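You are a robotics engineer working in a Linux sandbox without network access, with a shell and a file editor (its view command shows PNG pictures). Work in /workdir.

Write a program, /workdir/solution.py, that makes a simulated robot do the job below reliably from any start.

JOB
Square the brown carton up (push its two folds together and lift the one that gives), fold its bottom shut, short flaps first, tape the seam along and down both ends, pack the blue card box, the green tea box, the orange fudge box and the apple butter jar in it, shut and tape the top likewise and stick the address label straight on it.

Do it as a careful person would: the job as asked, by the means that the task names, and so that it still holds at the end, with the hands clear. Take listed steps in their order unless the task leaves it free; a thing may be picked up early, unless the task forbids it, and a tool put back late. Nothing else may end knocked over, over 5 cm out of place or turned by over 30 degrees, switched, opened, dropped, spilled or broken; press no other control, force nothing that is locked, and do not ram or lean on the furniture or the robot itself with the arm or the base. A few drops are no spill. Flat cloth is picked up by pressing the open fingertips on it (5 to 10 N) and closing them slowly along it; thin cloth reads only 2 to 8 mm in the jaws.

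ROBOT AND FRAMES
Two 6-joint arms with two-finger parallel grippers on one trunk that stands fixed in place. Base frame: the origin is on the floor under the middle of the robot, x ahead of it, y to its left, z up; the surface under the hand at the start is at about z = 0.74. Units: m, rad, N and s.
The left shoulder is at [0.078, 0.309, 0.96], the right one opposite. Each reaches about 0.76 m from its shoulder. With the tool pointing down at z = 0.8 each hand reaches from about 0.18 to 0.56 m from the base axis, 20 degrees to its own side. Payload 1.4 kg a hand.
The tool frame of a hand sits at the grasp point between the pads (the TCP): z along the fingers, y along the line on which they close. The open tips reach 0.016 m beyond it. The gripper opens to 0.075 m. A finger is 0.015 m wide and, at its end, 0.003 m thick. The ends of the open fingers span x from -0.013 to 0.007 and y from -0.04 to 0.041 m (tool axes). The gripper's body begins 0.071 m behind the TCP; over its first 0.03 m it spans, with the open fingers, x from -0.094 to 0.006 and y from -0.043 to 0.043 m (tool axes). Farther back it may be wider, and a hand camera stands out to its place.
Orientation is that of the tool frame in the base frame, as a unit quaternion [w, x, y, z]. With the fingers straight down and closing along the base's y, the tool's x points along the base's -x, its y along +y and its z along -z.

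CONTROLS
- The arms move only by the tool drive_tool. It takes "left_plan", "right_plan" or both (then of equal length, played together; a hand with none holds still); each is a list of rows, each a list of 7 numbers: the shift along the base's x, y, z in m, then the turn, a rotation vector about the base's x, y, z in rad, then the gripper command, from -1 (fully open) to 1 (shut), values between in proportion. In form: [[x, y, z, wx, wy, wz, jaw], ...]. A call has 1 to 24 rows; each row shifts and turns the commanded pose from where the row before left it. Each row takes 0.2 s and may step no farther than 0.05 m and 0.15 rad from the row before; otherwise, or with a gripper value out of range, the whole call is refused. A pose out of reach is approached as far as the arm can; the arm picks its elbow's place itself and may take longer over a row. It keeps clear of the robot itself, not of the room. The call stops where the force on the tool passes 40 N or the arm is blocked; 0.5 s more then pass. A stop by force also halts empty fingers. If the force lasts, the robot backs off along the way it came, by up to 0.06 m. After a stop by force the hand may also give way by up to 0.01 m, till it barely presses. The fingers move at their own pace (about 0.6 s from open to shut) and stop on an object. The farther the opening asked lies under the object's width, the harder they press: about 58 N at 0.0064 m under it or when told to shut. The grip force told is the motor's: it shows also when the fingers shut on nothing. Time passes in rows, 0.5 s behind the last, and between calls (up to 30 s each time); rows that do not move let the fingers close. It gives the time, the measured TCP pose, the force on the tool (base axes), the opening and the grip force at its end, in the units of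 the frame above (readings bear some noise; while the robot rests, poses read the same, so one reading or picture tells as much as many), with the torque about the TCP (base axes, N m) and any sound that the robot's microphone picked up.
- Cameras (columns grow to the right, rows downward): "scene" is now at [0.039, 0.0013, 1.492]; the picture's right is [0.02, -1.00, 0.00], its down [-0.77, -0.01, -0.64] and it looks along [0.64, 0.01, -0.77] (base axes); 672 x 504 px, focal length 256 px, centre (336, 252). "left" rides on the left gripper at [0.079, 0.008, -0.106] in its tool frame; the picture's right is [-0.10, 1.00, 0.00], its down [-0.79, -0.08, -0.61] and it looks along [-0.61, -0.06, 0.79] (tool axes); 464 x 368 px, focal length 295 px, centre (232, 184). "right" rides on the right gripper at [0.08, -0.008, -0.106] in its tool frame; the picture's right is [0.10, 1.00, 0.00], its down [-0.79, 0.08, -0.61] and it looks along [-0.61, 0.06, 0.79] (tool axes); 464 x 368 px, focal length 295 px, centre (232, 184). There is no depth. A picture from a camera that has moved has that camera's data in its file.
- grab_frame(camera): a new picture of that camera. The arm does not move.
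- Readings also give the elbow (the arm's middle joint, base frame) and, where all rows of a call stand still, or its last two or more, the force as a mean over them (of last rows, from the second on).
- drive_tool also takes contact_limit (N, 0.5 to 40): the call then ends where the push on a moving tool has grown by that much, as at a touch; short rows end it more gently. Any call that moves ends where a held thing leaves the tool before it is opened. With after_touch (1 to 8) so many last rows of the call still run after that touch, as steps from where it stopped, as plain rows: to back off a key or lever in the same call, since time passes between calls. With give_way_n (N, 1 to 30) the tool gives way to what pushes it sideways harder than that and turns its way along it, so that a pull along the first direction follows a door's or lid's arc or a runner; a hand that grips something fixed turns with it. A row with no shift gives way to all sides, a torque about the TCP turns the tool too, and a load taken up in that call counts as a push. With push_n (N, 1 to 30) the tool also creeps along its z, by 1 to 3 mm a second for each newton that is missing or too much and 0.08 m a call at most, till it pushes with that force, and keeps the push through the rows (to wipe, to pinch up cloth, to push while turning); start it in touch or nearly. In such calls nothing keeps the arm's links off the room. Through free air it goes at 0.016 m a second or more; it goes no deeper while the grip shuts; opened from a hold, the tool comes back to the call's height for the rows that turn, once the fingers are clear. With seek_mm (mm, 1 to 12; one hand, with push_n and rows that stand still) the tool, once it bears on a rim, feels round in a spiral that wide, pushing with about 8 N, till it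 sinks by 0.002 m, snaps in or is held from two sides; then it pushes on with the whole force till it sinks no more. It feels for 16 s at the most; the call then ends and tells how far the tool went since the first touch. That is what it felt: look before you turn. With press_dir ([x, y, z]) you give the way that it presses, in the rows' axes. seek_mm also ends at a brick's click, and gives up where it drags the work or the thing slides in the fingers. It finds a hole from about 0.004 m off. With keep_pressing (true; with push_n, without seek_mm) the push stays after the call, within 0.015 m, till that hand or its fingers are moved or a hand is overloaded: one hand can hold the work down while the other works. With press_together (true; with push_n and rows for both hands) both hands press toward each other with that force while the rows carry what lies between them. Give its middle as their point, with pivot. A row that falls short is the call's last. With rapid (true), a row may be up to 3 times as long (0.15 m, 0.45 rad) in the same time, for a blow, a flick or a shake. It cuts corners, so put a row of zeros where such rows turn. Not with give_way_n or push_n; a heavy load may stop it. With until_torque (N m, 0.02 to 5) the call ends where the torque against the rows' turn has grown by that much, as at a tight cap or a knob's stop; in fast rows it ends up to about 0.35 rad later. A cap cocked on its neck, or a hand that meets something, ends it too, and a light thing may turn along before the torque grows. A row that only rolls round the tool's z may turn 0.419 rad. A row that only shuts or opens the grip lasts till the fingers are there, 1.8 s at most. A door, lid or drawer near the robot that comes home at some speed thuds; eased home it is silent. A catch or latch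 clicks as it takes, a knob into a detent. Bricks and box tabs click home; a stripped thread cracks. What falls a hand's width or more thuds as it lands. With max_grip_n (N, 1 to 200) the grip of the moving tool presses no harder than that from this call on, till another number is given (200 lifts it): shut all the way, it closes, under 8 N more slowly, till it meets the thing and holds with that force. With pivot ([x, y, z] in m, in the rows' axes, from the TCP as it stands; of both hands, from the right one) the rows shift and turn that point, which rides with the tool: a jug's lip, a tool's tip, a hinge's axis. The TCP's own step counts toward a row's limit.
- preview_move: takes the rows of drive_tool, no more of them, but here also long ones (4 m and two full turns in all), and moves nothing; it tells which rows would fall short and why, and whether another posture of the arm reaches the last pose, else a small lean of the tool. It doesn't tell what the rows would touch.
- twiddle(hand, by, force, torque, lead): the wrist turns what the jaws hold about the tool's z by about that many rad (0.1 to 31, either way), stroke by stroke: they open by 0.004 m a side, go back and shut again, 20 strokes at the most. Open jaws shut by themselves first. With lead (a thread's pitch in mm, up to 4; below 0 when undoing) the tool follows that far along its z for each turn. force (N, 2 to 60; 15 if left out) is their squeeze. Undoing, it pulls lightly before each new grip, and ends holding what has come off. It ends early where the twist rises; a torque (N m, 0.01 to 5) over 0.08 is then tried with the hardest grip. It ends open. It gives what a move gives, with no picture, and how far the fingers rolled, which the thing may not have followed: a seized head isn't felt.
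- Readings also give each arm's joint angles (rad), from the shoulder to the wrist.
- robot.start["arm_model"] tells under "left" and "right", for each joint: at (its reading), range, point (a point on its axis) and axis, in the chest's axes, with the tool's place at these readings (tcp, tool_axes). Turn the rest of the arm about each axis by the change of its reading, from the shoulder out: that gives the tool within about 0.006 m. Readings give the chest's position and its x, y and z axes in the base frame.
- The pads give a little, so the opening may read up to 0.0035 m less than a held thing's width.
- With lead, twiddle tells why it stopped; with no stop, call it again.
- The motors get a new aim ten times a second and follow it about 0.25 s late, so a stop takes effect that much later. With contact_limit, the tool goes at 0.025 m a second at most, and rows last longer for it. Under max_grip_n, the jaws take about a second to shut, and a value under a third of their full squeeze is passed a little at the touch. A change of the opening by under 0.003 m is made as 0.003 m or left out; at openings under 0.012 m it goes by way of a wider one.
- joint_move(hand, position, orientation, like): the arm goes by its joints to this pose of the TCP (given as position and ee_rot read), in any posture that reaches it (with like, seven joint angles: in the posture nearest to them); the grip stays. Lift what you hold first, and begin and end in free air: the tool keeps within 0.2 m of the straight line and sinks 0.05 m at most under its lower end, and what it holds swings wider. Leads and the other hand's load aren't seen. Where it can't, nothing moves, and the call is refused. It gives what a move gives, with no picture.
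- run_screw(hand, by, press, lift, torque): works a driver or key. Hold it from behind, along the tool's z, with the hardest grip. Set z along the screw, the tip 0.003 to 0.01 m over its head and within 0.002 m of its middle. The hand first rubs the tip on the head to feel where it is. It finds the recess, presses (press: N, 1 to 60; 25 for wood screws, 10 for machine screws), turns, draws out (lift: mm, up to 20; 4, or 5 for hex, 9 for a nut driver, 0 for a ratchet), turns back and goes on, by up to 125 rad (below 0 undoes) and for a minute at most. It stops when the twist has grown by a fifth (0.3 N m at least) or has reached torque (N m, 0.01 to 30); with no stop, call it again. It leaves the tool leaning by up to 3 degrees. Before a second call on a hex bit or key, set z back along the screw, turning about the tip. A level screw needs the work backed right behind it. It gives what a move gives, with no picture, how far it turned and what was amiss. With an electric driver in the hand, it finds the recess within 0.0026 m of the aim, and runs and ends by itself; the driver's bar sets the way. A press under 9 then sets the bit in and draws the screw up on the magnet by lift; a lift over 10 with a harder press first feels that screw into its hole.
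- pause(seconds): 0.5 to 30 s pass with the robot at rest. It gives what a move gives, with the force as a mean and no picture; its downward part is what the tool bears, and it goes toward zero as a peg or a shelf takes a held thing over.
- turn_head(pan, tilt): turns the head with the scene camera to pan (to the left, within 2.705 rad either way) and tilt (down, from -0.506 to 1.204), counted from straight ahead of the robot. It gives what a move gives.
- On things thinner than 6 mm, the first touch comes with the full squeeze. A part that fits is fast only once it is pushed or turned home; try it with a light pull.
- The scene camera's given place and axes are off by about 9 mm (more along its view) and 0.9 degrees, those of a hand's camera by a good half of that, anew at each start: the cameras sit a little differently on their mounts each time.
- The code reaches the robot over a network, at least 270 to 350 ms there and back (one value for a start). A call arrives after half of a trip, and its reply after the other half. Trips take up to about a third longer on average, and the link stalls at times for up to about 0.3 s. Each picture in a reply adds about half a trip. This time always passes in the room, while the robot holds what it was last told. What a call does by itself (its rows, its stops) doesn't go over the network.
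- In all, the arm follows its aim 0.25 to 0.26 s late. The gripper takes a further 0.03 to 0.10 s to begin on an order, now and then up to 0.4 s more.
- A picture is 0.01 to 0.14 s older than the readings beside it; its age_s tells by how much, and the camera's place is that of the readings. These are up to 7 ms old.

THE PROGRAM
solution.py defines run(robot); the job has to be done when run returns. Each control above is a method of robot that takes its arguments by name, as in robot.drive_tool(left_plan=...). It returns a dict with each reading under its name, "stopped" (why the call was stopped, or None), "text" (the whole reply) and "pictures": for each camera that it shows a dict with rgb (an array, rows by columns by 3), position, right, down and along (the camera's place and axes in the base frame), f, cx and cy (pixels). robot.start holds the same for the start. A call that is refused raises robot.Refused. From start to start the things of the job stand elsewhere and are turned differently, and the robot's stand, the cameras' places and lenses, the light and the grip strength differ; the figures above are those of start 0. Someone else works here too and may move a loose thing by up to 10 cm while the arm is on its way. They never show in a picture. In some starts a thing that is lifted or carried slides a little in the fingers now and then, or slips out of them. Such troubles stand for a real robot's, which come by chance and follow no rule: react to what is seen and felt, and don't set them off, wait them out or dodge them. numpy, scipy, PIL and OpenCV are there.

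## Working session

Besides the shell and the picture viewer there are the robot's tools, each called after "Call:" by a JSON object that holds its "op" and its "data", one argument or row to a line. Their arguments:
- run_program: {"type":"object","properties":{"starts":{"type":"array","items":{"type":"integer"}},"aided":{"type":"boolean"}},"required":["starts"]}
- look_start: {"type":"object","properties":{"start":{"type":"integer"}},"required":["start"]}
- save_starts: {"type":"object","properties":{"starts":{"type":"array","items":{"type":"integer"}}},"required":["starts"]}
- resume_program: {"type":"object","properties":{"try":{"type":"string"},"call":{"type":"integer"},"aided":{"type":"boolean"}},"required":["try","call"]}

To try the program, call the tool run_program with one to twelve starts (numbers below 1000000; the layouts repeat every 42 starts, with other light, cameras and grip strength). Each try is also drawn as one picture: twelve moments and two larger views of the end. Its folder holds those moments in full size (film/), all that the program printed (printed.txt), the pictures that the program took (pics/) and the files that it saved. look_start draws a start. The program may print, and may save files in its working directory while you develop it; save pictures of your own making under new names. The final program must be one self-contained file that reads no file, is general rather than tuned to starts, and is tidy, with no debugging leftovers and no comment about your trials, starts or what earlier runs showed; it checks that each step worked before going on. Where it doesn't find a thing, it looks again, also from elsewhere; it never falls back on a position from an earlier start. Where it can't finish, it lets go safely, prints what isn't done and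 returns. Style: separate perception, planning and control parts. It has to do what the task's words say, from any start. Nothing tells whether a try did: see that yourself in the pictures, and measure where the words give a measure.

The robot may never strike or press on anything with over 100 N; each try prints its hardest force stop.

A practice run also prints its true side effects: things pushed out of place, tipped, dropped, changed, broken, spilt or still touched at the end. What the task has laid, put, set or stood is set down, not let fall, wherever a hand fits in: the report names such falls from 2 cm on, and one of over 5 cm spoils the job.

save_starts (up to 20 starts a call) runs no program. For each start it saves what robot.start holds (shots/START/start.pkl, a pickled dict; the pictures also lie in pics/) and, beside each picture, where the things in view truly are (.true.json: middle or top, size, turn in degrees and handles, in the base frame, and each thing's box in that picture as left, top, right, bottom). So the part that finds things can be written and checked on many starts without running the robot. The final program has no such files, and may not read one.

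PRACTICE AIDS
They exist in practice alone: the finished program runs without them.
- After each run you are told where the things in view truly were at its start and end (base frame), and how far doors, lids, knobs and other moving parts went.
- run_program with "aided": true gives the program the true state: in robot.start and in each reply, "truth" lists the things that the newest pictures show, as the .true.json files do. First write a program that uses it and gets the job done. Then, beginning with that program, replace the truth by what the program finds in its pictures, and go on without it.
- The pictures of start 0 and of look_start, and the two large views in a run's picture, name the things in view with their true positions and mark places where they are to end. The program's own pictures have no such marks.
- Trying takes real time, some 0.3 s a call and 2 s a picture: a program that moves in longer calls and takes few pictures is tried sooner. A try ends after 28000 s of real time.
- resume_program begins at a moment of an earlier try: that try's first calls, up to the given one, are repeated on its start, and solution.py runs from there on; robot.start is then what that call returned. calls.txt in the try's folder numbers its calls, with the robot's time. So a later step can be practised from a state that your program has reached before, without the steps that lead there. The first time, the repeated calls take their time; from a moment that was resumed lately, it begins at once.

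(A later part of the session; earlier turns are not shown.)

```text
truly, parts that move: brown carton left bottom flap turns from 90 (shut) to 0 (open) degrees: 0 at the start, 0 to 113.6 on the way, 89.7 at the end; brown carton front bottom flap turns from 90 (shut) to 0 (open) degrees: 0 at the start, -2.2 to 90.4 on the way, 90 at the end; brown carton left wall turns from 90 (shut) to 0 (open) degrees: 2 at the start, 2 to 135 on the way, 92.1 at the end; brown carton back bottom flap turns from 90 (shut) to 0 (open) degrees: 0 at the start, -2 to 90.3 on the way, 90 at the end; brown carton back wall turns from 90 (shut) to 0 (open) degrees: 178 at the start, 45 to 178 on the way, 87.9 at the end; brown carton left top flap turns from 90 (shut) to 0 (open) degrees: 0 at the start, -1.8 to 106.6 on the way, 89.9 at the end; brown carton front top flap turns from 90 (shut) to 0 (open) degrees: 0 at the start, -2 to 90.3 on the way, 90.2 at the end; brown carton back top flap turns from 90 (shut) to 0 (open) degrees: 0 at the start, -1.5 to 90.7 on the way, 90.2 at the end
@577 Trying to pack the orange fudge box: stopped in row 4 (right hand): the held thing left the tool; the commanded pose is now the measured one.
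@753 Trying to fold the top shut: the left hand met something.
@767 Trying to fold the top shut: moved.
@884 Trying to tape the top: the tape has not stuck all the way.
@906 Trying to tape the top: the left hand met something.
@923 Trying to tape the top: the left hand met something.
@938 Trying to tape the top: the left hand met something.
@943 Not done: tape the top; stick the label on; put the tape gun back.

start 52: the program ran to its end; ended at 1969 s after 1017 calls; force stops 1, the hardest at 52 N; side effects: none; picture: runs/095_start52/film.png
truly, at the start (base frame, m): blue card box middle [0.393, -0.058, 0.75], turned -15.0 degrees; brown carton inside top [0.425, -0.27, 0.823], turned -90.0 degrees; green tea box middle [0.342, 0.068, 0.759], turned -33.0 degrees; orange fudge box middle [0.475, 0.112, 0.755], turned -42.0 degrees; apple butter jar middle [0.502, -0.048, 0.764], turned -80.0 degrees; address label middle [0.615, -0.01, 0.815], turned -90.0 degrees; brown carton left bottom flap middle [0.383, -0.24, 0.748], turned to 0.0 degrees (shut 90.0, open 0.0); brown carton front bottom flap middle [0.379, -0.27, 0.742], turned to 0.0 degrees (shut 90.0, open 0.0); brown carton left wall middle [0.47, -0.24, 0.748], turned to 2.0 degrees (shut 90.0, open 0.0); brown carton back bottom flap middle [0.379, -0.43, 0.751], turned to 0.0 degrees (shut 90.0, open 0.0); brown carton left top flap middle [0.557, -0.24, 0.748], turned to 0.0 degrees (shut 90.0, open 0.0); brown carton back wall middle [0.47, -0.43, 0.751], turned to 178.0 degrees (shut 90.0, open 0.0); brown carton front top flap middle [0.561, -0.27, 0.742], turned to 0.0 degrees (shut 90.0, open 0.0); brown carton back top flap middle [0.561, -0.43, 0.751], turned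 to 0.0 degrees (shut 90.0, open 0.0); label feeder middle [0.641, -0.01, 0.777], turned -90.0 degrees
truly, at the end (base frame, m): brown carton middle [0.519, -0.167, 0.792], turned -55.0 degrees; apple butter jar middle [0.473, -0.183, 0.791], turned 64.0 degrees; address label middle [0.615, -0.01, 0.815], turned -90.0 degrees
truly, parts that move: brown carton left bottom flap turns from 90 (shut) to 0 (open) degrees: 0 at the start, 0 to 114.4 on the way, 89.7 at the end; brown carton front bottom flap turns from 90 (shut) to 0 (open) degrees: 0 at the start, -2.2 to 90.4 on the way, 90 at the end; brown carton left wall turns from 90 (shut) to 0 (open) degrees: 2 at the start, 2 to 135 on the way, 92 at the end; brown carton back bottom flap turns from 90 (shut) to 0 (open) degrees: 0 at the start, -3.7 to 90.3 on the way, 90 at the end; brown carton left top flap turns from 90 (shut) to 0 (open) degrees: 0 at the start, -1.9 to 106.7 on the way, 88.8 at the end; brown carton back wall turns from 90 (shut) to 0 (open) degrees: 178 at the start, 45 to 178 on the way, 88 at the end; brown carton front top flap turns from 90 (shut) to 0 (open) degrees: 0 at the start, -2.1 to 77.2 on the way, 34.6 at the end; brown carton back top flap turns from 90 (shut) to 0 (open) degrees: 0 at the start, -2.2 to 90.7 on the way, 52.8 at the end
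@89 Trying to make room: stopped in row 4 (left hand): the held thing left the tool; the commanded pose is now the measured one.
@593 Trying to pack the orange fudge box: stopped in row 4 (right hand): the held thing left the tool; the commanded pose is now the measured one.
@768 Trying to fold the top shut: the left hand met something.
@783 Trying to fold the top shut: moved.
@897 ['right hand out of reach, approached as far as the arm can: row 2 (row 2: the arm would meet the other arm; short by 0.009 m and 0.017 rad)']
@897 Trying to tape the top: an arm fell short.
@905 Getting the right hand clear: the right hand met something.
@914 Trying to tape the top: not seen.
@995 Trying to tape the top: stopped in row 2 (left hand): the force on the tool passed its limit at 52 N (the readings are from after the stop); the commanded pose is now the measured one.
@1001 Getting the right hand clear: stopped in row 24 (right hand): the held thing left the tool; the commanded pose is now the measured one.
@1013 Trying to tape the top: moved.
@1017 Not done: tape the top; stick the label on; put the tape gun back.

start 53: the program ran to its end; ended at 2021 s after 1055 calls; force stops 0; side effects: none; picture: runs/095_start53/film.png
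truly, at the start (base frame, m): blue card box middle [0.27, 0.08, 0.75], turned 3.0 degrees; brown carton inside top [0.325, -0.12, 0.823], turned -90.0 degrees; green tea box middle [0.304, 0.257, 0.759], turned 120.0 degrees; orange fudge box middle [0.46, 0.26, 0.755], turned 13.0 degrees; apple butter jar middle [0.487, 0.031, 0.764], turned 107.0 degrees; address label middle [0.515, 0.14, 0.815], turned -90.0 degrees; brown carton left bottom flap middle [0.283, -0.09, 0.748], turned to 0.0 degrees (shut 90.0, open 0.0); brown carton front bottom flap middle [0.279, -0.12, 0.742], turned to 0.0 degrees (shut 90.0, open 0.0); brown carton left wall middle [0.37, -0.09, 0.748], turned to 2.0 degrees (shut 90.0, open 0.0); brown carton back bottom flap middle [0.279, -0.28, 0.751], turned to 0.0 degrees (shut 90.0, open 0.0); brown carton back wall middle [0.37, -0.28, 0.751], turned to 178.0 degrees (shut 90.0, open 0.0); brown carton left top flap middle [0.457, -0.09, 0.748], turned to 0.0 degrees (shut 90.0, open 0.0); brown carton front top flap middle [0.461, -0.12, 0.742], turned to 0.0 degrees (shut 90.0, open 0.0); brown carton back top flap middle [0.461, -0.28, 0.751], turned to 0.0 degrees (shut 90.0, open 0.0); label feeder middle [0.541, 0.14, 0.777], turned -90.0 degrees; leaflet middle [0.709, -0.22, 0.873], turned -90.0 degrees
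truly, at the end (base frame, m): brown carton middle [0.526, -0.09, 0.792], turned -58.0 degrees; apple butter jar middle [0.483, -0.105, 0.791], turned -111.0 degrees; address label middle [0.423, -0.14, 0.845], turned -146.0 degrees; red tape gun middle [0.38, -0.529, 0.769], turned 13.0 degrees
truly, parts that move: brown carton left bottom flap turns from 90 (shut) to 0 (open) degrees: 0 at the start, 0 to 114 on the way, 89.7 at the end; brown carton front bottom flap turns from 90 (shut) to 0 (open) degrees: 0 at the start, -0.5 to 90.4 on the way, 90 at the end; brown carton left wall turns from 90 (shut) to 0 (open) degrees: 2 at the start, 2 to 135 on the way, 92.1 at the end; brown carton back bottom flap turns from 90 (shut) to 0 (open) degrees: 0 at the start, -2 to 90.3 on the way, 90 at the end; brown carton back wall turns from 90 (shut) to 0 (open) degrees: 178 at the start, 45 to 178 on the way, 87.9 at the end; brown carton left top flap turns from 90 (shut) to 0 (open) degrees: 0 at the start, -2.2 to 106.8 on the way, 89.9 at the end; brown carton front top flap turns from 90 (shut) to 0 (open) degrees: 0 at the start, -2 to 90.3 on the way, 90.2 at the end; brown carton back top flap turns from 90 (shut) to 0 (open) degrees: 0 at the start, -1.9 to 90.7 on the way, 90.2 at the end
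@166 Trying to square the carton: the right hand met something.
@266 Trying to square the carton: the carton is not square.
@864 Trying to fold the top shut: the left hand met something.
@1055 The carton is packed, taped and labelled.

start 54: the program ran to its end; ended at 1076 s after 532 calls; force stops 0; side effects: none; picture: runs/095_start54/film.png
truly, at the start (base frame, m): blue card box middle [0.51, -0.11, 0.75], turned 143.0 degrees; brown carton inside top [0.437, -0.287, 0.823], turned -120.0 degrees; green tea box middle [0.405, 0.084, 0.759], turned 163.0 degrees; orange fudge box middle [0.585, 0.198, 0.755], turned 98.0 degrees; apple butter jar middle [0.568, 0.01, 0.764], turned 30.0 degrees; address label middle [0.66, 0.06, 0.815], turned -86.0 degrees; brown carton left bottom flap middle [0.415, -0.239, 0.748], turned to 0.0 degrees (shut 90.0, open 0.0); brown carton front bottom flap middle [0.397, -0.263, 0.742], turned to 0.0 degrees (shut 90.0, open 0.0); brown carton back bottom flap middle [0.317, -0.402, 0.751], turned to 0.0 degrees (shut 90.0, open 0.0); brown carton left wall middle [0.491, -0.283, 0.748], turned to 2.0 degrees (shut 90.0, open 0.0); brown carton back wall middle [0.396, -0.448, 0.751], turned to 178.0 degrees (shut 90.0, open 0.0); brown carton left top flap middle [0.566, -0.327, 0.748], turned to 0.0 degrees (shut 90.0, open 0.0); brown carton back top flap middle [0.475, -0.493, 0.751], turned to 0.0 degrees (shut 90.0, open 0.0); leaflet middle [0.749, -0.343, 0.873], turned -101.0 degrees
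truly, at the end (base frame, m): brown carton middle [0.309, -0.085, 0.871], turned -50.0 degrees; blue card box middle [0.432, 0.199, 0.75], turned 145.0 degrees; green tea box middle [0.402, 0.131, 0.759], turned 154.0 degrees; orange fudge box middle [0.585, 0.198, 0.755], turned 98.0 degrees; apple butter jar middle [0.514, 0.1, 0.764], turned 29.0 degrees; address label middle [0.66, 0.06, 0.815], turned -86.0 degrees; red tape gun middle [0.353, -0.676, 0.769], turned 26.0 degrees
truly, parts that move: brown carton left bottom flap turns from 90 (shut) to 0 (open) degrees: 0 at the start, 0 to 113.2 on the way, 86.9 at the end; brown carton front bottom flap turns from 90 (shut) to 0 (open) degrees: 0 at the start, -0.1 to 90.4 on the way, 52 at the end; brown carton back bottom flap turns from 90 (shut) to 0 (open) degrees: 0 at the start, -2.7 to 61.4 on the way, 23.6 at the end; brown carton left wall turns from 90 (shut) to 0 (open) degrees: 2 at the start, 2 to 135 on the way, 90.5 at the end; brown carton back wall turns from 90 (shut) to 0 (open) degrees: 178 at the start, 45 to 178 on the way, 89.5 at the end; brown carton left top flap turns from 90 (shut) to 0 (open) degrees: 0 at the start, 0 to 0 on the way, -0 at the end; brown carton back top flap turns from 90 (shut) to 0 (open) degrees: 0 at the start, -2.2 to 5.1 on the way, 0.1 at the end; brown carton front top flap turns from 90 (shut) to 0 (open) degrees: 0 at the start, -2.2 to 4.9 on the way, 1.3 at the end
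@339 Trying to fold the bottom shut: the left hand met something.
@353 Trying to fold the bottom shut: moved.
@413 Trying to tape the bottom: moved.
@499 Trying to tape the bottom: the tape has not stuck all the way.
@518 Trying to tape the bottom: moved.
@530 Trying to tape the bottom: not seen.
@532 Not done: tape the bottom; lay it on its side; stand it upright; pack the blue card box; pack the green tea box; pack the orange fudge box; pack the apple butter jar; fold the top shut; tape the top; stick the label on; put the tape gun back.

start 56: the program ran to its end; ended at 1790 s after 914 calls; force stops 0; side effects: none; picture: runs/095_start56/film.png
truly, at the start (base frame, m): brown carton middle [0.345, -0.158, 0.742], turned -70.0 degrees; blue card box middle [0.288, 0.03, 0.75], turned -151.0 degrees; brown carton inside top [0.303, -0.174, 0.823], turned -70.0 degrees; green tea box middle [0.358, 0.162, 0.759], turned -135.0 degrees; orange fudge box middle [0.483, 0.127, 0.755], turned -87.0 degrees; apple butter jar middle [0.58, 0.149, 0.764], turned 160.0 degrees; address label middle [0.61, 0.021, 0.815], turned -98.0 degrees; brown carton left wall middle [0.335, -0.13, 0.748], turned to 2.0 degrees (shut 90.0, open 0.0); brown carton left bottom flap middle [0.253, -0.16, 0.748], turned to 0.0 degrees (shut 90.0, open 0.0); brown carton front bottom flap middle [0.26, -0.19, 0.742], turned to 0.0 degrees (shut 90.0, open 0.0); brown carton left top flap middle [0.417, -0.1, 0.748], turned to 0.0 degrees (shut 90.0, open 0.0); brown carton front top flap middle [0.431, -0.126, 0.742], turned to 0.0 degrees (shut 90.0, open 0.0); brown carton back wall middle [0.401, -0.308, 0.751], turned to 178.0 degrees (shut 90.0, open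 0.0); brown carton back bottom flap middle [0.315, -0.34, 0.751], turned to 0.0 degrees (shut 90.0, open 0.0); brown carton back top flap middle [0.486, -0.276, 0.751], turned to 0.0 degrees (shut 90.0, open 0.0); label feeder middle [0.636, 0.017, 0.777], turned -98.0 degrees
truly, at the end (base frame, m): brown carton middle [0.529, -0.115, 0.792], turned -61.0 degrees; orange fudge box middle [0.427, -0.165, 0.8], turned 121.0 degrees; apple butter jar middle [0.486, -0.127, 0.791], turned 93.0 degrees; address label middle [0.61, 0.021, 0.815], turned -98.0 degrees
truly, parts that move: brown carton left wall turns from 90 (shut) to 0 (open) degrees: 2 at the start, 2 to 135 on the way, 91.8 at the end; brown carton left bottom flap turns from 90 (shut) to 0 (open) degrees: 0 at the start, 0 to 115.6 on the way, 89.7 at the end; brown carton front bottom flap turns from 90 (shut) to 0 (open) degrees: 0 at the start, -0.1 to 90.5 on the way, 90 at the end; brown carton left top flap turns from 90 (shut) to 0 (open) degrees: 0 at the start, -1.8 to 106.8 on the way, 90 at the end; brown carton front top flap turns from 90 (shut) to 0 (open) degrees: 0 at the start, -2.1 to 90.3 on the way, 90.3 at the end; brown carton back wall turns from 90 (shut) to 0 (open) degrees: 178 at the start, 45 to 178 on the way, 88.2 at the end; brown carton back bottom flap turns from 90 (shut) to 0 (open) degrees: 0 at the start, -3.2 to 90.3 on the way, 90 at the end; brown carton back top flap turns from 90 (shut) to 0 (open) degrees: 0 at the start, -1.5 to 90.6 on the way, 90.3 at the end
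@656 Trying to fold the top shut: the right hand met something.
@730 Trying to fold the top shut: the left hand met something.
@744 Trying to fold the top shut: moved.
@851 ['right hand out of reach, approached as far as the arm can: row 1 (row 1: the arm would meet the other arm; short by 0.008 m and 0.017 rad)']
@851 Trying to tape the top: an arm fell short.
@852 ['left hand out of reach, approached as far as the arm can: row 1 (row 1: the arm would meet the other arm; short by 0.01 m and 0.017 rad)']
@852 Getting the left hand clear: an arm fell short.
@853 ['right hand out of reach, approached as far as the arm can: row 1 (row 1: the arm would meet the other arm; short by 0.022 m and 0.07 rad)']
@853 Getting the right hand clear: an arm fell short.
@859 Getting the right hand clear: the right hand met something.
@870 Trying to tape the top: not seen.
@881 ['left hand out of reach, approached as far as the arm can: row 1 (row 1: joint 4 at its end (1 is at the shoulder); short by 0.012 m and 0.035 rad)']
@881 Getting the left hand clear: an arm fell short.
@893 Trying to tape the top: the left hand met something.
@909 Trying to tape the top: the left hand met something.
@914 Not done: tape the top; stick the label on; put the tape gun back.

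start 57: the program ran to its end; ended at 817 s after 413 calls; force stops 0; side effects: none; picture: runs/095_start57/film.png
truly, at the start (base frame, m): brown carton middle [0.421, -0.169, 0.742], turned -93.0 degrees; blue card box middle [0.357, 0.014, 0.75], turned -118.0 degrees; brown carton inside top [0.376, -0.167, 0.823], turned -93.0 degrees; green tea box middle [0.402, 0.16, 0.759], turned -46.0 degrees; orange fudge box middle [0.502, 0.206, 0.755], turned -103.0 degrees; apple butter jar middle [0.519, -0.004, 0.764], turned 96.0 degrees; address label middle [0.615, 0.09, 0.815], turned -90.0 degrees; brown carton front bottom flap middle [0.33, -0.165, 0.742], turned to 0.0 degrees (shut 90.0, open 0.0); brown carton left bottom flap middle [0.335, -0.135, 0.748], turned to 0.0 degrees (shut 90.0, open 0.0); brown carton back bottom flap middle [0.322, -0.325, 0.751], turned to 0.0 degrees (shut 90.0, open 0.0); brown carton left wall middle [0.422, -0.139, 0.748], turned to 2.0 degrees (shut 90.0, open 0.0); brown carton back wall middle [0.414, -0.329, 0.751], turned to 178.0 degrees (shut 90.0, open 0.0); brown carton front top flap middle [0.512, -0.173, 0.742], turned to 0.0 degrees (shut 90.0, open 0.0); brown carton left top flap middle [0.51, -0.143, 0.748], turned to 0.0 degrees (shut 90.0, open 0.0); brown carton back top flap middle [0.505, -0.333, 0.751], turned to 0.0 degrees (shut 90.0, open 0.0); label feeder middle [0.641, 0.09, 0.777], turned -90.0 degrees
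truly, at the end (base frame, m): brown carton middle [0.43, -0.192, 0.871], turned -36.0 degrees; blue card box middle [0.33, 0.064, 0.75], turned -118.0 degrees; brown carton inside top [0.478, -0.126, 0.916], turned -36.0 degrees; green tea box middle [0.402, 0.16, 0.759], turned -46.0 degrees; orange fudge box middle [0.502, 0.206, 0.755], turned -103.0 degrees; apple butter jar middle [0.49, 0.08, 0.764], turned 96.0 degrees; address label middle [0.615, 0.09, 0.815], turned -90.0 degrees
truly, parts that move: brown carton front bottom flap turns from 90 (shut) to 0 (open) degrees: 0 at the start, -1.9 to 90.4 on the way, 90 at the end; brown carton left bottom flap turns from 90 (shut) to 0 (open) degrees: 0 at the start, 0 to 116.2 on the way, 89.9 at the end; brown carton back bottom flap turns from 90 (shut) to 0 (open) degrees: 0 at the start, -2 to 90.3 on the way, 90.2 at the end; brown carton left wall turns from 90 (shut) to 0 (open) degrees: 2 at the start, 2 to 135 on the way, 92.3 at the end; brown carton back wall turns from 90 (shut) to 0 (open) degrees: 178 at the start, 45 to 178 on the way, 87.7 at the end; brown carton front top flap turns from 90 (shut) to 0 (open) degrees: 0 at the start, -0.4 to 10 on the way, 1.4 at the end; brown carton left top flap turns from 90 (shut) to 0 (open) degrees: 0 at the start, 0 to 0 on the way, -0 at the end; brown carton back top flap turns from 90 (shut) to 0 (open) degrees: 0 at the start, -1.5 to 7.7 on the way, 1.9 at the end
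@402 Trying to lay it on its side: the right hand has no reach for the move.
@405 Trying to lay it on its side: the right hand has no reach for the move.
@408 Trying to lay it on its side: the right hand has no reach for the move.
@411 Trying to lay it on its side: the right hand has no reach for the move.
@413 Not done: lay it on its side; stand it upright; pack the blue card box; pack the green tea box; pack the orange fudge box; pack the apple butter jar; fold the top shut; tape the top; stick the label on; put the tape gun back.
```

```bash
cd /workdir
cut -c1-150 pl2.txt; for s in 51 44; do sed -n '/# fold the top/,/# stick/p' runs/095_start$s/log.txt | cut -c1-150; done; python trc.py 095 51 722 753
```

```text
30 46 -17   0 | 45 -13  34 | 47 -13  10 | 45 -17  28      gun 60 -53  30 clear  pack bGOA 22s
32 48 -15   5 | 45 -13  34 | 47 -13  10 | 45 -17  28      gun 65 -53  30 clear aRbL pack BGOA 22s
33 46 -17   0 | 45 -13  34 | 47 -13  10 | 45 -17  28      gun 58 -61  20 clear aLoL pack bGOA 22s
34 46 -17  -5 | 45 -13  34 | 47 -13  10 | 45 -17  28      gun 55 -58  20 clear aL pack bGOA 24s
35 45 -17   0 | 45 -13  34 | 47 -13  10 | 45 -17  28      gun 60 -53  30 clear aL pack BGOA 22s
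36  !! {'there is no room to move the thing': 1506, 'the right hand has no room for the move': 9, 'the left hand has no room for the move': 54} ['choo
37 47 -13  -5 | 45 -13  34 | 47 -13  10 | 45 -17  28      gun 58 -64  20 clear bLaL pack bGOa 22s
38 46 -17  -5 | 45 -13  34 | 47 -13  10 | 45 -17  28      gun 60 -58  20 clear  pack bGOA 23s
39 46 -17   0 | 45 -13  34 | 47 -13  10 | 45 -17  28      gun 60 -56  30 clear aR pack BGOa 23s
40 44 -19  -5 | 44 -13  34 | 45 -15   0 | 45 -17  28      gun 58 -64  20 clear aLbL pack bGOa 29s
41 46 -23 -10 | 45 -13  34 | 45 -13  20 | 45 -17  28      gun 58 -66  20 clear oLbL pack bgOA 38s
# fold the top shut 656 1358s
 C 439 -158 34 up s90 [0 0 0 0]  ~ -6,2,1 
 C 449 -148 36 up s88 [-2 38 1 -1]  ~ -4,-2,0 
 C 447 -145 36 up s88 [-1 99 1 107]  ~ -5,1,0 
Trying to fold the top shut: the left hand met something.
 C 450 -147 36 up s90 [53 90 0 90]  ~ -13,-0,6 
 c 767 carton MOVED 11,3,-6 
Trying to fold the top shut: moved.
 C 450 -147 36 up s90 [53 90 0 90]  ~ -13,-0,6 
 c 781 carton  11,3,-6 
# tape the top 816 1651s
 C 449 -146 36 up s88 [90 99 90 90]  ~ -5,2,0 
 c 821 tape g  -5,-7,1 
 grasp 11.0 0.0
Trying to tape the top: the tape has not stuck all the way.
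 ~ tape  4,9,0
 ~ tape  6,5,-1
 C 451 -148 36 up s90 [90 90 90 90]  ~ -6,2,-0 
Trying to tape the top: the left hand met something.
 ~ tape  5,7,-1
 ~ tape  4,11,1
 C 451 -148 36 up s90 [90 90 90 90]  ~ -6,2,-0 
Trying to tape the top: the left hand met something.
 ~ tape  6,4,-2
 ~ tape  5,11,1
 C 451 -148 36 up s90 [90 90 90 90]  ~ -6,2,-0 
Trying to tape the top: the left hand met something.
Not done: tape the top; stick the label on; put the tape gun back.
# fold the top shut 586 1230s
 C 408 -182 25 up s90 [0 0 0 0]  ~ -7,2,1 
 C 422 -171 29 up s88 [-2 38 1 -2]  ~ -5,-2,-1 
 C 419 -164 30 up s88 [-2 100 1 107]  ~ -6,2,-0 
 c 653 carton  6,-2,0 
# tape the top 693 1407s
 C 420 -163 31 up s88 [90 100 90 90]  ~ -6,2,-0 
 grasp 3.0 -1.0
 c 712 carton  6,-2,0 
 C 422 -166 31 up s90 [90 90 90 90]  ~ -7,3,-1 
# stick the label on 771 1555s
722 l 60,65,-16 z5,-93,-36 g56 F0,-3,9 r -109,29,36 z71,0,-69 g75 F0,1,-3  
723 l 60,65,-16 z5,-93,-36 g56 F0,0,10 r -104,30,38 z71,0,-69 g74 F1,-1,0  
724 l 57,64,-15 z4,-93,-36 g56 F1,-2,10 r -99,28,38 z71,0,-69 g74 F0,1,1  
725 l 54,64,-16 z3,-93,-36 g56 F1,0,11 r -87,29,36 z72,0,-68 g74 F-7,0,1  
726 l 53,65,-16 z2,-93,-36 g56 F3,-2,9 r -75,30,33 z72,0,-68 g74 F-9,-1,2  
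727 l 52,65,-17 z2,-93,-36 g56 F4,-3,9 r -67,29,27 z72,0,-68 g74 F-8,0,1  
728 l 51,66,-19 z2,-92,-37 g56 F5,-4,8 r -59,26,20 z73,1,-67 g75 F-6,2,3  
729 l 50,66,-18 z1,-92,-36 g56 F6,-3,9 r -58,26,18 z73,1,-68 g75 F-4,2,4  
730 l 51,66,-18 z2,-92,-37 g56 F5,-3,10 r -58,26,17 z72,1,-68 g75 F-6,5,2  
731 l 52,66,-18 z2,-92,-37 g56 F5,-5,8 r -58,26,18 z72,1,-68 g75 F-2,2,2  
732 l 53,67,-18 z2,-92,-37 g56 F2,-5,8 r -57,17,8 z72,0,-69 g75 F-2,1,7  
733 l 53,68,-18 z2,-92,-36 g56 F2,-5,8 r -56,11,-3 z70,0,-70 g75 F-3,4,6  
734 l 54,67,-18 z3,-93,-36 g56 F1,-6,8 r -58,7,-16 z69,0,-71 g75 F-1,2,7  
735 l 58,67,-17 z4,-92,-36 g56 F0,-5,8 r -61,1,-25 z69,0,-72 g75 F0,3,6  
736 l 55,66,-16 z3,-93,-36 g56 F0,-4,10 r -64,1,-30 z68,0,-73 g75 F0,0,10  
737 l 56,61,-2 z4,-94,-32 g56 F0,-1,-3 r -64,1,-30 z68,0,-73 g75 F0,2,11  
738 l 59,69,7 z-7,-88,-46 g56 F0,0,-2 r -64,2,-30 z68,0,-73 g75 F0,3,12  
739 l 64,67,44 z-17,-82,-53 g56 F0,0,-2 r -64,2,-30 z68,0,-73 g75 F1,3,10  
740 l 69,66,55 z-20,-80,-55 g56 F1,-3,-1 r -64,2,-30 z68,0,-73 g75 F1,1,10  
741 l 65,67,57 z-20,-80,-55 g56 F2,-1,0 r -66,2,-34 z69,0,-71 g75 F0,5,13  
742 l 55,66,57 z-21,-80,-55 g56 F0,4,0 r -64,1,-32 z70,0,-70 g75 F-1,1,14  
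743 l 52,66,57 z-21,-80,-55 g56 F0,3,0 r -64,2,-32 z70,0,-70 g75 F-3,1,14  
744 l 47,66,57 z-21,-80,-54 g56 F4,-2,-1 r -63,1,-32 z70,0,-70 g75 F-1,4,13  
745 l 42,65,54 z-20,-80,-55 g56 F7,-3,1 r -63,1,-32 z70,0,-70 g75 F-3,2,12  
746 l 37,65,54 z-18,-81,-55 g56 F7,-3,1 r -63,1,-31 z71,0,-70 g75 F-3,4,13  
747 l 36,65,53 z-18,-81,-55 g56 F5,0,3 r -63,1,-32 z70,0,-70 g75 F-4,3,12  
748 l 22,66,46 z-20,-80,-55 g56 F5,-1,4 r -63,1,-32 z71,0,-70 g75 F-5,4,13  
749 l 10,67,37 z-21,-79,-56 g56 F5,3,3 r -62,1,-31 z71,0,-70 g75 F-4,3,11  
750 l -21,80,19 z-28,-74,-59 g56 F0,1,5 r -62,1,-31 z71,0,-70 g75 F-2,3,11  
751 l -32,87,15 z-33,-72,-59 g55 F-2,1,4 r -62,0,-31 z70,0,-70 g75 F-1,3,10  
752 l -30,86,16 z-33,-73,-59 g55 F-3,-2,2 r -65,1,-33 z70,0,-71 g75 F1,2,12  
753 l -27,85,18 z-31,-73,-59 g55 F-7,6,3 r -65,2,-34 z70,0,-71 g75 F4,1,12  
```

```bash
cd /workdir && python trc.py 095 44 672 692 l; for s in "52 752 768" "53 850 864" "56 715 730" "42 696 710" "54 322 339"; do echo $s; python trc.py 095 $s l | cut -c1-50 | paste - - | column -t -s$'\t'; done
```

```text
672 l 74,74,57 z-40,-72,-55 g55 F-3,3,0  
673 l 69,75,52 z-41,-71,-56 g55 F-1,3,0  
674 l 60,74,54 z-42,-71,-55 g56 F0,1,0  
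675 l 55,73,55 z-42,-71,-55 g56 F5,-1,0  
676 l 51,74,55 z-41,-71,-55 g56 F10,-7,-1  
677 l 43,74,53 z-41,-72,-55 g56 F9,-4,0  
678 l 36,74,50 z-41,-71,-55 g56 F9,-3,0  
679 l 24,75,43 z-41,-71,-56 g56 F9,0,4  
680 l 16,75,35 z-41,-71,-56 g56 F4,4,3  
681 l -2,76,29 z-45,-69,-55 g56 F2,0,5  
682 l -8,78,28 z-46,-68,-55 g55 F0,0,4  
683 l -8,81,25 z-46,-68,-56 g56 F0,3,3  
684 l -1,80,24 z-44,-68,-57 g56 F2,-1,2  
685 l 7,76,20 z-40,-71,-56 g56 F-1,5,4  
686 l 11,71,16 z-38,-72,-56 g56 F0,0,4  
687 l 11,71,16 z-39,-72,-56 g56 F0,0,7  
688 l 8,71,14 z-39,-72,-56 g56 F1,0,4  
689 l 3,71,3 z-40,-72,-55 g56 F2,-3,4  
690 l -3,75,0 z-42,-70,-56 g55 F0,2,9  
691 l -2,75,-2 z-42,-71,-56 g55 F0,0,17  
692 l 0,76,-2 z-41,-71,-56 g55 F0,0,17  
52 752 768
53 850 864
56 715 730
42 696 710
54 322 339bash: column: command not found
bash: column: command not found
bash: column: command not found
bash: column: command not found
bash: column: command not found
```

```bash
cd /workdir && for s in "52 757 768" "53 853 864" "56 719 730" "42 699 710" "54 328 339"; do echo $s; python trc.py 095 $s l | cut -c1-50 | sed 's/ l / /; s/g5[56] //' | paste - - ; done; python -c "
from core import *
c=Carton(.45,-.15,34,standing=True,shear=90,tail_shut=True,left=90,right=90)
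p=plan_long_flaps(c,Room([],[])).paths[5]
print(c.rim.local(p.tcp()+p.turns@TIP)*1e3); print(p.pushes@c.rim.axes)
J=LEFT.jacobian(p.joints()[0][6],p.spot)@c.rim.axes; print(J.T@(J/Arm.STIFFNESS[:,None])*1e3); print(c.rim.axes.T@p.turns[0])
"
```

```text
52 757 768
757 63,74,52 z-41,-71,-55 F3,-2,0  	758 59,75,52 z-41,-72,-55 F5,-3,-1  
759 52,74,52 z-42,-71,-55 F4,0,-3  	760 43,74,52 z-41,-71,-55 F5,-1,0  
761 36,74,49 z-41,-72,-55 F12,-7,0  	762 24,73,44 z-42,-71,-55 F7,-2,2  
763 16,73,36 z-42,-71,-55 F7,-1,3  	764 4,76,28 z-43,-70,-56 F6,-4,3  
765 -40,98,7 z-55,-61,-56 F0,0,7  	766 -39,101,7 z-55,-60,-56 F-3,0,2  
767 -16,92,11 z-49,-65,-57 F-3,-1,4  	768 -14,91,11 z-47,-65,-57 F-8,7,4  
53 853 864
853 57,66,57 z-22,-80,-54 F2,-2,0  	854 50,66,57 z-22,-80,-54 F5,-4,0  
855 46,66,57 z-23,-80,-55 F3,2,-1  	856 42,67,55 z-21,-80,-54 g57 F7,-4,0  
857 39,65,52 z-19,-81,-54 g57 F7,-4,2  	858 36,65,52 z-19,-81,-54 g57 F6,0,1  
859 20,67,45 z-21,-80,-55 g57 F7,-3,3  	860 10,67,38 z-22,-79,-55 g57 F8,-4,2  
861 -16,75,21 z-27,-76,-58 F1,0,5  	862 -29,89,8 z-34,-71,-60 F0,1,3  
863 -34,87,10 z-34,-71,-60 F-6,4,2  	864 -21,80,20 z-31,-74,-58 F-5,4,3  
56 719 730
719 52,67,56 z-22,-79,-55 F3,-4,0  	720 47,66,56 z-21,-80,-55 F1,2,-1  
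721 42,67,54 z-21,-80,-55 F6,-2,2  	722 38,66,52 z-20,-80,-55 F8,-1,5  
723 37,65,52 z-19,-80,-55 F4,3,0  	724 34,66,52 z-20,-80,-55 F10,-5,-1  
725 19,68,45 z-21,-79,-56 F6,-1,3  	726 5,69,35 z-23,-78,-57 F6,-3,4  
727 -26,79,20 z-30,-74,-59 F0,0,5  	728 -35,86,13 z-35,-72,-59 F-1,0,2  
729 -30,83,16 z-32,-73,-59 F-5,2,2  	730 -18,77,24 z-29,-76,-57 F-8,5,3  
42 699 710
699 64,66,56 z-21,-80,-55 F2,-1,1  	700 55,66,55 z-21,-79,-56 F2,-2,0  
701 51,67,55 z-22,-79,-55 F4,-3,0  	702 46,66,54 z-22,-79,-55 F2,-2,0  
703 40,66,53 z-22,-80,-55 F4,1,0  	704 36,65,52 z-19,-80,-55 g57 F9,-9,0  
705 27,65,49 z-20,-80,-55 g57 F9,-3,0  	706 12,66,39 z-21,-79,-55 g57 F7,-3,3  
707 -14,75,22 z-27,-76,-58 F1,-1,5  	708 -37,91,10 z-36,-70,-60 F-2,1,4  
709 -33,90,11 z-34,-71,-61 F-2,-2,3  	710 -20,78,22 z-30,-75,-58 F-5,3,1  
54 328 339
328 71,67,56 z-20,-80,-55 F0,4,-1  	329 65,66,54 z-20,-80,-56 F0,-1,0  
330 59,67,55 z-21,-79,-55 F2,-3,0  	331 53,66,55 z-22,-80,-55 F4,-1,0  
332 46,67,54 z-22,-79,-55 F6,-3,0  	333 42,66,53 z-20,-80,-56 g57 F6,3,-1  
334 35,66,51 z-19,-80,-55 g57 F8,-1,3  	335 20,67,45 z-21,-79,-56 g57 F6,-3,2  
336 -4,71,35 z-27,-77,-56 F4,-2,5  	337 -24,81,30 z-34,-73,-57 F0,-1,0  
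338 -19,80,31 z-32,-74,-58 F-2,3,2  	339 -12,76,36 z-29,-76,-57 F-4,5,6  
[[63.6 67.2 56.4]
 [57.7 67.2 57. ]
 [47.7 67.2 56.7]
 [38.  67.2 54.6]
 [28.8 67.2 50.9]
 [20.3 67.2 45.6]
 [12.9 67.2 38.9]
 [ 6.8 67.2 31.1]
 [ 2.1 67.2 22.3]
 [-1.  67.2 12.9]
 [-2.3 67.2  3. ]]
[[ 0.   0.   0. ]
 [-0.7 -0.   0.1]
 [-3.6  0.  -0.1]
 [-4.6  0.  -0.9]
 [-4.8 -0.  -1.9]
 [-4.9  0.  -3. ]
 [-4.7  0.  -4.1]
 [-4.2 -0.  -5.3]
 [-3.1  0.  -6.5]
 [-1.7 -0.  -7.6]
 [-0.  -0.  -8.3]]
[[ 7.4 -0.3  1.1]
 [-0.3  4.6 -5.3]
 [ 1.1 -5.3  8.8]]
[[ 0.1  1.  -0.2]
 [ 0.5 -0.3 -0.8]
 [-0.8 -0.  -0.6]]
```

```bash
cd /workdir && for s in 46 47 57; do sed -n '/# fold the bottom/,$p' runs/095_start$s/log.txt | cut -c1-110 | head -14; done; sed -n '/# fold the top/,$p' runs/095_start56/log.txt | head -6;  python trc.py 095 46 270 288 | sed 's/g[57][456] //g'; python trc.py 095 56 640 656 | sed 's/g[57][456] //g'
```

```text
# fold the bottom shut 204 448s
 C 454 -130 34 up s87 [0 0 0 0]  ~ -1,1,0 
 C 452 -133 35 up s89 [-0 38 1 0]  ~ -0,-1,1 
 C 454 -137 35 up s88 [-0 91 1 110]  ~ -1,0,1 
Trying to fold the bottom shut: the right hand met something.
 C 477 -114 52 up s90 [0 90 0 66]  ~ -0,-2,1 
 C 477 -116 52 up s88 [4 91 1 111]  ~ -1,0,0 
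# tape the bottom 366 700s
 C 497 -103 66 up s92 [90 91 90 90]  ~ -1,1,-1 
Trying to tape the bottom: the right hand has no reach for the move.
 C 492 -99 69 up s90 [53 90 53 90]  ~ -4,1,-0 
 C 489 -98 69 up s92 [90 90 90 90]  ~ none 
Trying to tape the bottom: not seen.
 C 488 -99 69 up s90 [53 90 53 90]  ~ -3,1,1 
# fold the bottom shut 230 566s
 C 439 -117 35 up s87 [0 0 0 0]  ~ -7,4,-0 
 C 436 -111 36 up s88 [-0 38 1 0]  ~ -3,-2,1 
 C 442 -114 38 up s88 [-2 102 -1 110]  ~ -6,3,-0 
 c 289 carton  5,-4,-0 
# tape the bottom 329 726s
 C 447 -120 41 up s90 [90 92 90 90]  ~ -7,3,-0 
Trying to tape the bottom: the right hand has no reach for the move.
 C 434 -115 38 up s90 [53 90 53 90]  ~ -7,3,-0 
 c 348 carton  7,-3,0 
 C 434 -115 38 up s90 [90 92 90 90]  ~ -7,3,-0 
 c 364 tape g MOVED 78,27,-12 
Trying to tape the bottom: moved.
Trying to tape the bottom: not seen.
# fold the bottom shut 217 489s
 C 446 -129 34 up s88 [0 0 0 0]  ~ -3,2,1 
 C 450 -134 36 up s88 [-0 38 1 0]  ~ -1,-1,1 
 C 448 -137 35 up s88 [-1 100 -0 111]  ~ -2,3,0 
# tape the bottom 320 652s
 C 474 -126 54 up s92 [90 94 90 90]  ~ 1,6,-1 
 c 325 tape g  -10,-6,1 
 grasp 9.0 -2.0
 c 339 carton  -1,-6,1 
 C 478 -126 54 up s90 [90 90 90 90]  ~ -4,3,0 
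# lay it on its side 401 805s
 C 478 -126 54 up s90 [90 90 90 90]  ~ -4,3,0 
Trying to lay it on its side: the right hand has no reach for the move.
 C 478 -126 54 up s90 [90 90 90 90]  ~ -4,4,0 
# fold the top shut 580 1180s
 C 437 -163 24 up s90 [0 0 0 0]  ~ -6,3,-0 
 C 451 -152 29 up s88 [-2 38 1 -2]  ~ -5,-0,0 
 C 452 -154 28 up s88 [-1 93 1 107]  ~ -6,2,0 
 c 646 carton  6,-2,-0 
Trying to fold the top shut: the right hand met something.
270 l 62,73,-16 z0,-93,-36 F0,-1,11 r -110,30,38 z71,0,-69 F1,0,2  
271 l 61,73,-15 z0,-93,-36 F2,-2,11 r -105,28,37 z71,0,-70 F0,1,0  
272 l 61,73,-16 z0,-93,-36 F4,-1,12 r -98,29,35 z71,0,-70 F-4,-1,0  
273 l 65,73,-16 z0,-93,-36 F2,-1,12 r -90,28,32 z70,0,-70 F-6,-1,0  
274 l 66,74,-16 z1,-92,-36 F5,-1,11 r -84,28,22 z69,0,-72 F-4,1,1  
275 l 66,74,-17 z1,-92,-36 F5,-1,12 r -79,25,11 z67,0,-73 F-9,0,0  
276 l 67,75,-17 z1,-92,-36 F4,0,11 r -78,24,12 z68,-1,-73 F-11,0,-1  
277 l 68,75,-17 z1,-92,-37 F4,4,12 r -77,23,13 z68,-1,-73 F-6,-2,0  
278 l 68,75,-17 z2,-92,-36 F4,1,13 r -77,24,14 z68,-1,-72 F-7,0,-2  
279 l 73,75,-17 z3,-92,-37 F4,2,13 r -69,22,11 z69,0,-71 F-7,0,4  
280 l 74,76,-18 z3,-92,-37 F6,0,12 r -69,14,-2 z68,0,-72 F-5,0,5  
281 l 73,77,-18 z3,-92,-37 F10,1,13 r -68,14,-2 z68,0,-72 F-12,-1,4  
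282 l 72,76,-18 z3,-92,-37 F11,0,12 r -67,13,-2 z68,0,-72 F-13,-2,3  
283 l 72,76,-17 z3,-92,-37 F10,0,12 r -67,13,-2 z68,0,-72 F-11,-2,4  
284 l 74,76,-18 z4,-92,-37 F12,-1,11 r -63,11,-5 z69,0,-72 F-14,0,8  
285 l 61,74,-18 z0,-92,-37 g57 F7,-2,11 r -93,13,-57 z57,2,-82 F-3,0,6  
286 l 62,75,-18 z0,-92,-37 g57 F3,0,13 r -93,11,-57 z57,2,-82 F0,0,0  
287 l 64,75,-18 z0,-92,-37 g57 F0,1,12 r -93,12,-55 z57,2,-81 F0,0,-1  
288 l 65,75,-18 z0,-92,-37 g57 F0,0,12 r -92,12,-54 z57,2,-81 F-3,-1,-3  
640 l 68,74,-16 z10,-92,-36 F1,-3,9 r 21,-66,37 z15,29,-94 g0 F-1,1,-1  
641 l 68,74,-16 z10,-92,-36 F1,-3,10 r -250,-300,163 z39,-34,-84 g0 F0,-2,1  
642 l 68,74,-16 z10,-92,-36 F0,-3,11 r -478,-255,188 z-17,-56,-80 g0 F0,0,0  
643 pic
644 l 58,67,-16 z1,-93,-36 F0,-3,10 r -245,-156,117 z42,-50,-75 F1,-1,0  
645 l 59,67,-16 z1,-93,-36 F0,-2,10 r -150,34,73 z70,-1,-70 F0,0,0  
646 pic
647 l 58,68,-16 z3,-92,-36 F0,-4,10 r -130,29,35 z71,0,-70 F-1,0,3  
648 l 58,68,-16 z3,-92,-36 F0,-3,10 r -120,29,32 z70,0,-71 F-2,0,0  
649 l 57,70,-17 z3,-93,-36 F0,-5,10 r -108,30,39 z71,0,-69 F2,0,0  
650 l 57,68,-16 z2,-93,-36 F0,-3,9 r -103,30,38 z71,0,-69 F-5,0,0  
651 l 54,69,-17 z1,-93,-36 F1,-4,9 r -99,30,37 z71,0,-69 F-3,0,0  
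652 l 52,70,-18 z1,-92,-36 F4,-5,9 r -95,29,28 z69,0,-72 F-4,0,3  
653 l 51,70,-19 z1,-92,-36 F4,-3,11 r -98,26,9 z64,0,-76 F-8,0,2  
654 l 52,70,-17 z1,-93,-36 F4,-4,10 r -97,25,12 z64,-1,-76 F-7,1,-5  
655 l 54,69,-16 z2,-93,-36 F0,0,11 r -95,25,13 z65,-1,-75 F-9,-1,0  
656 l 54,69,-16 z2,-93,-36 F3,-2,10 r -55,33,58 z79,2,-61 F-2,0,0  
```

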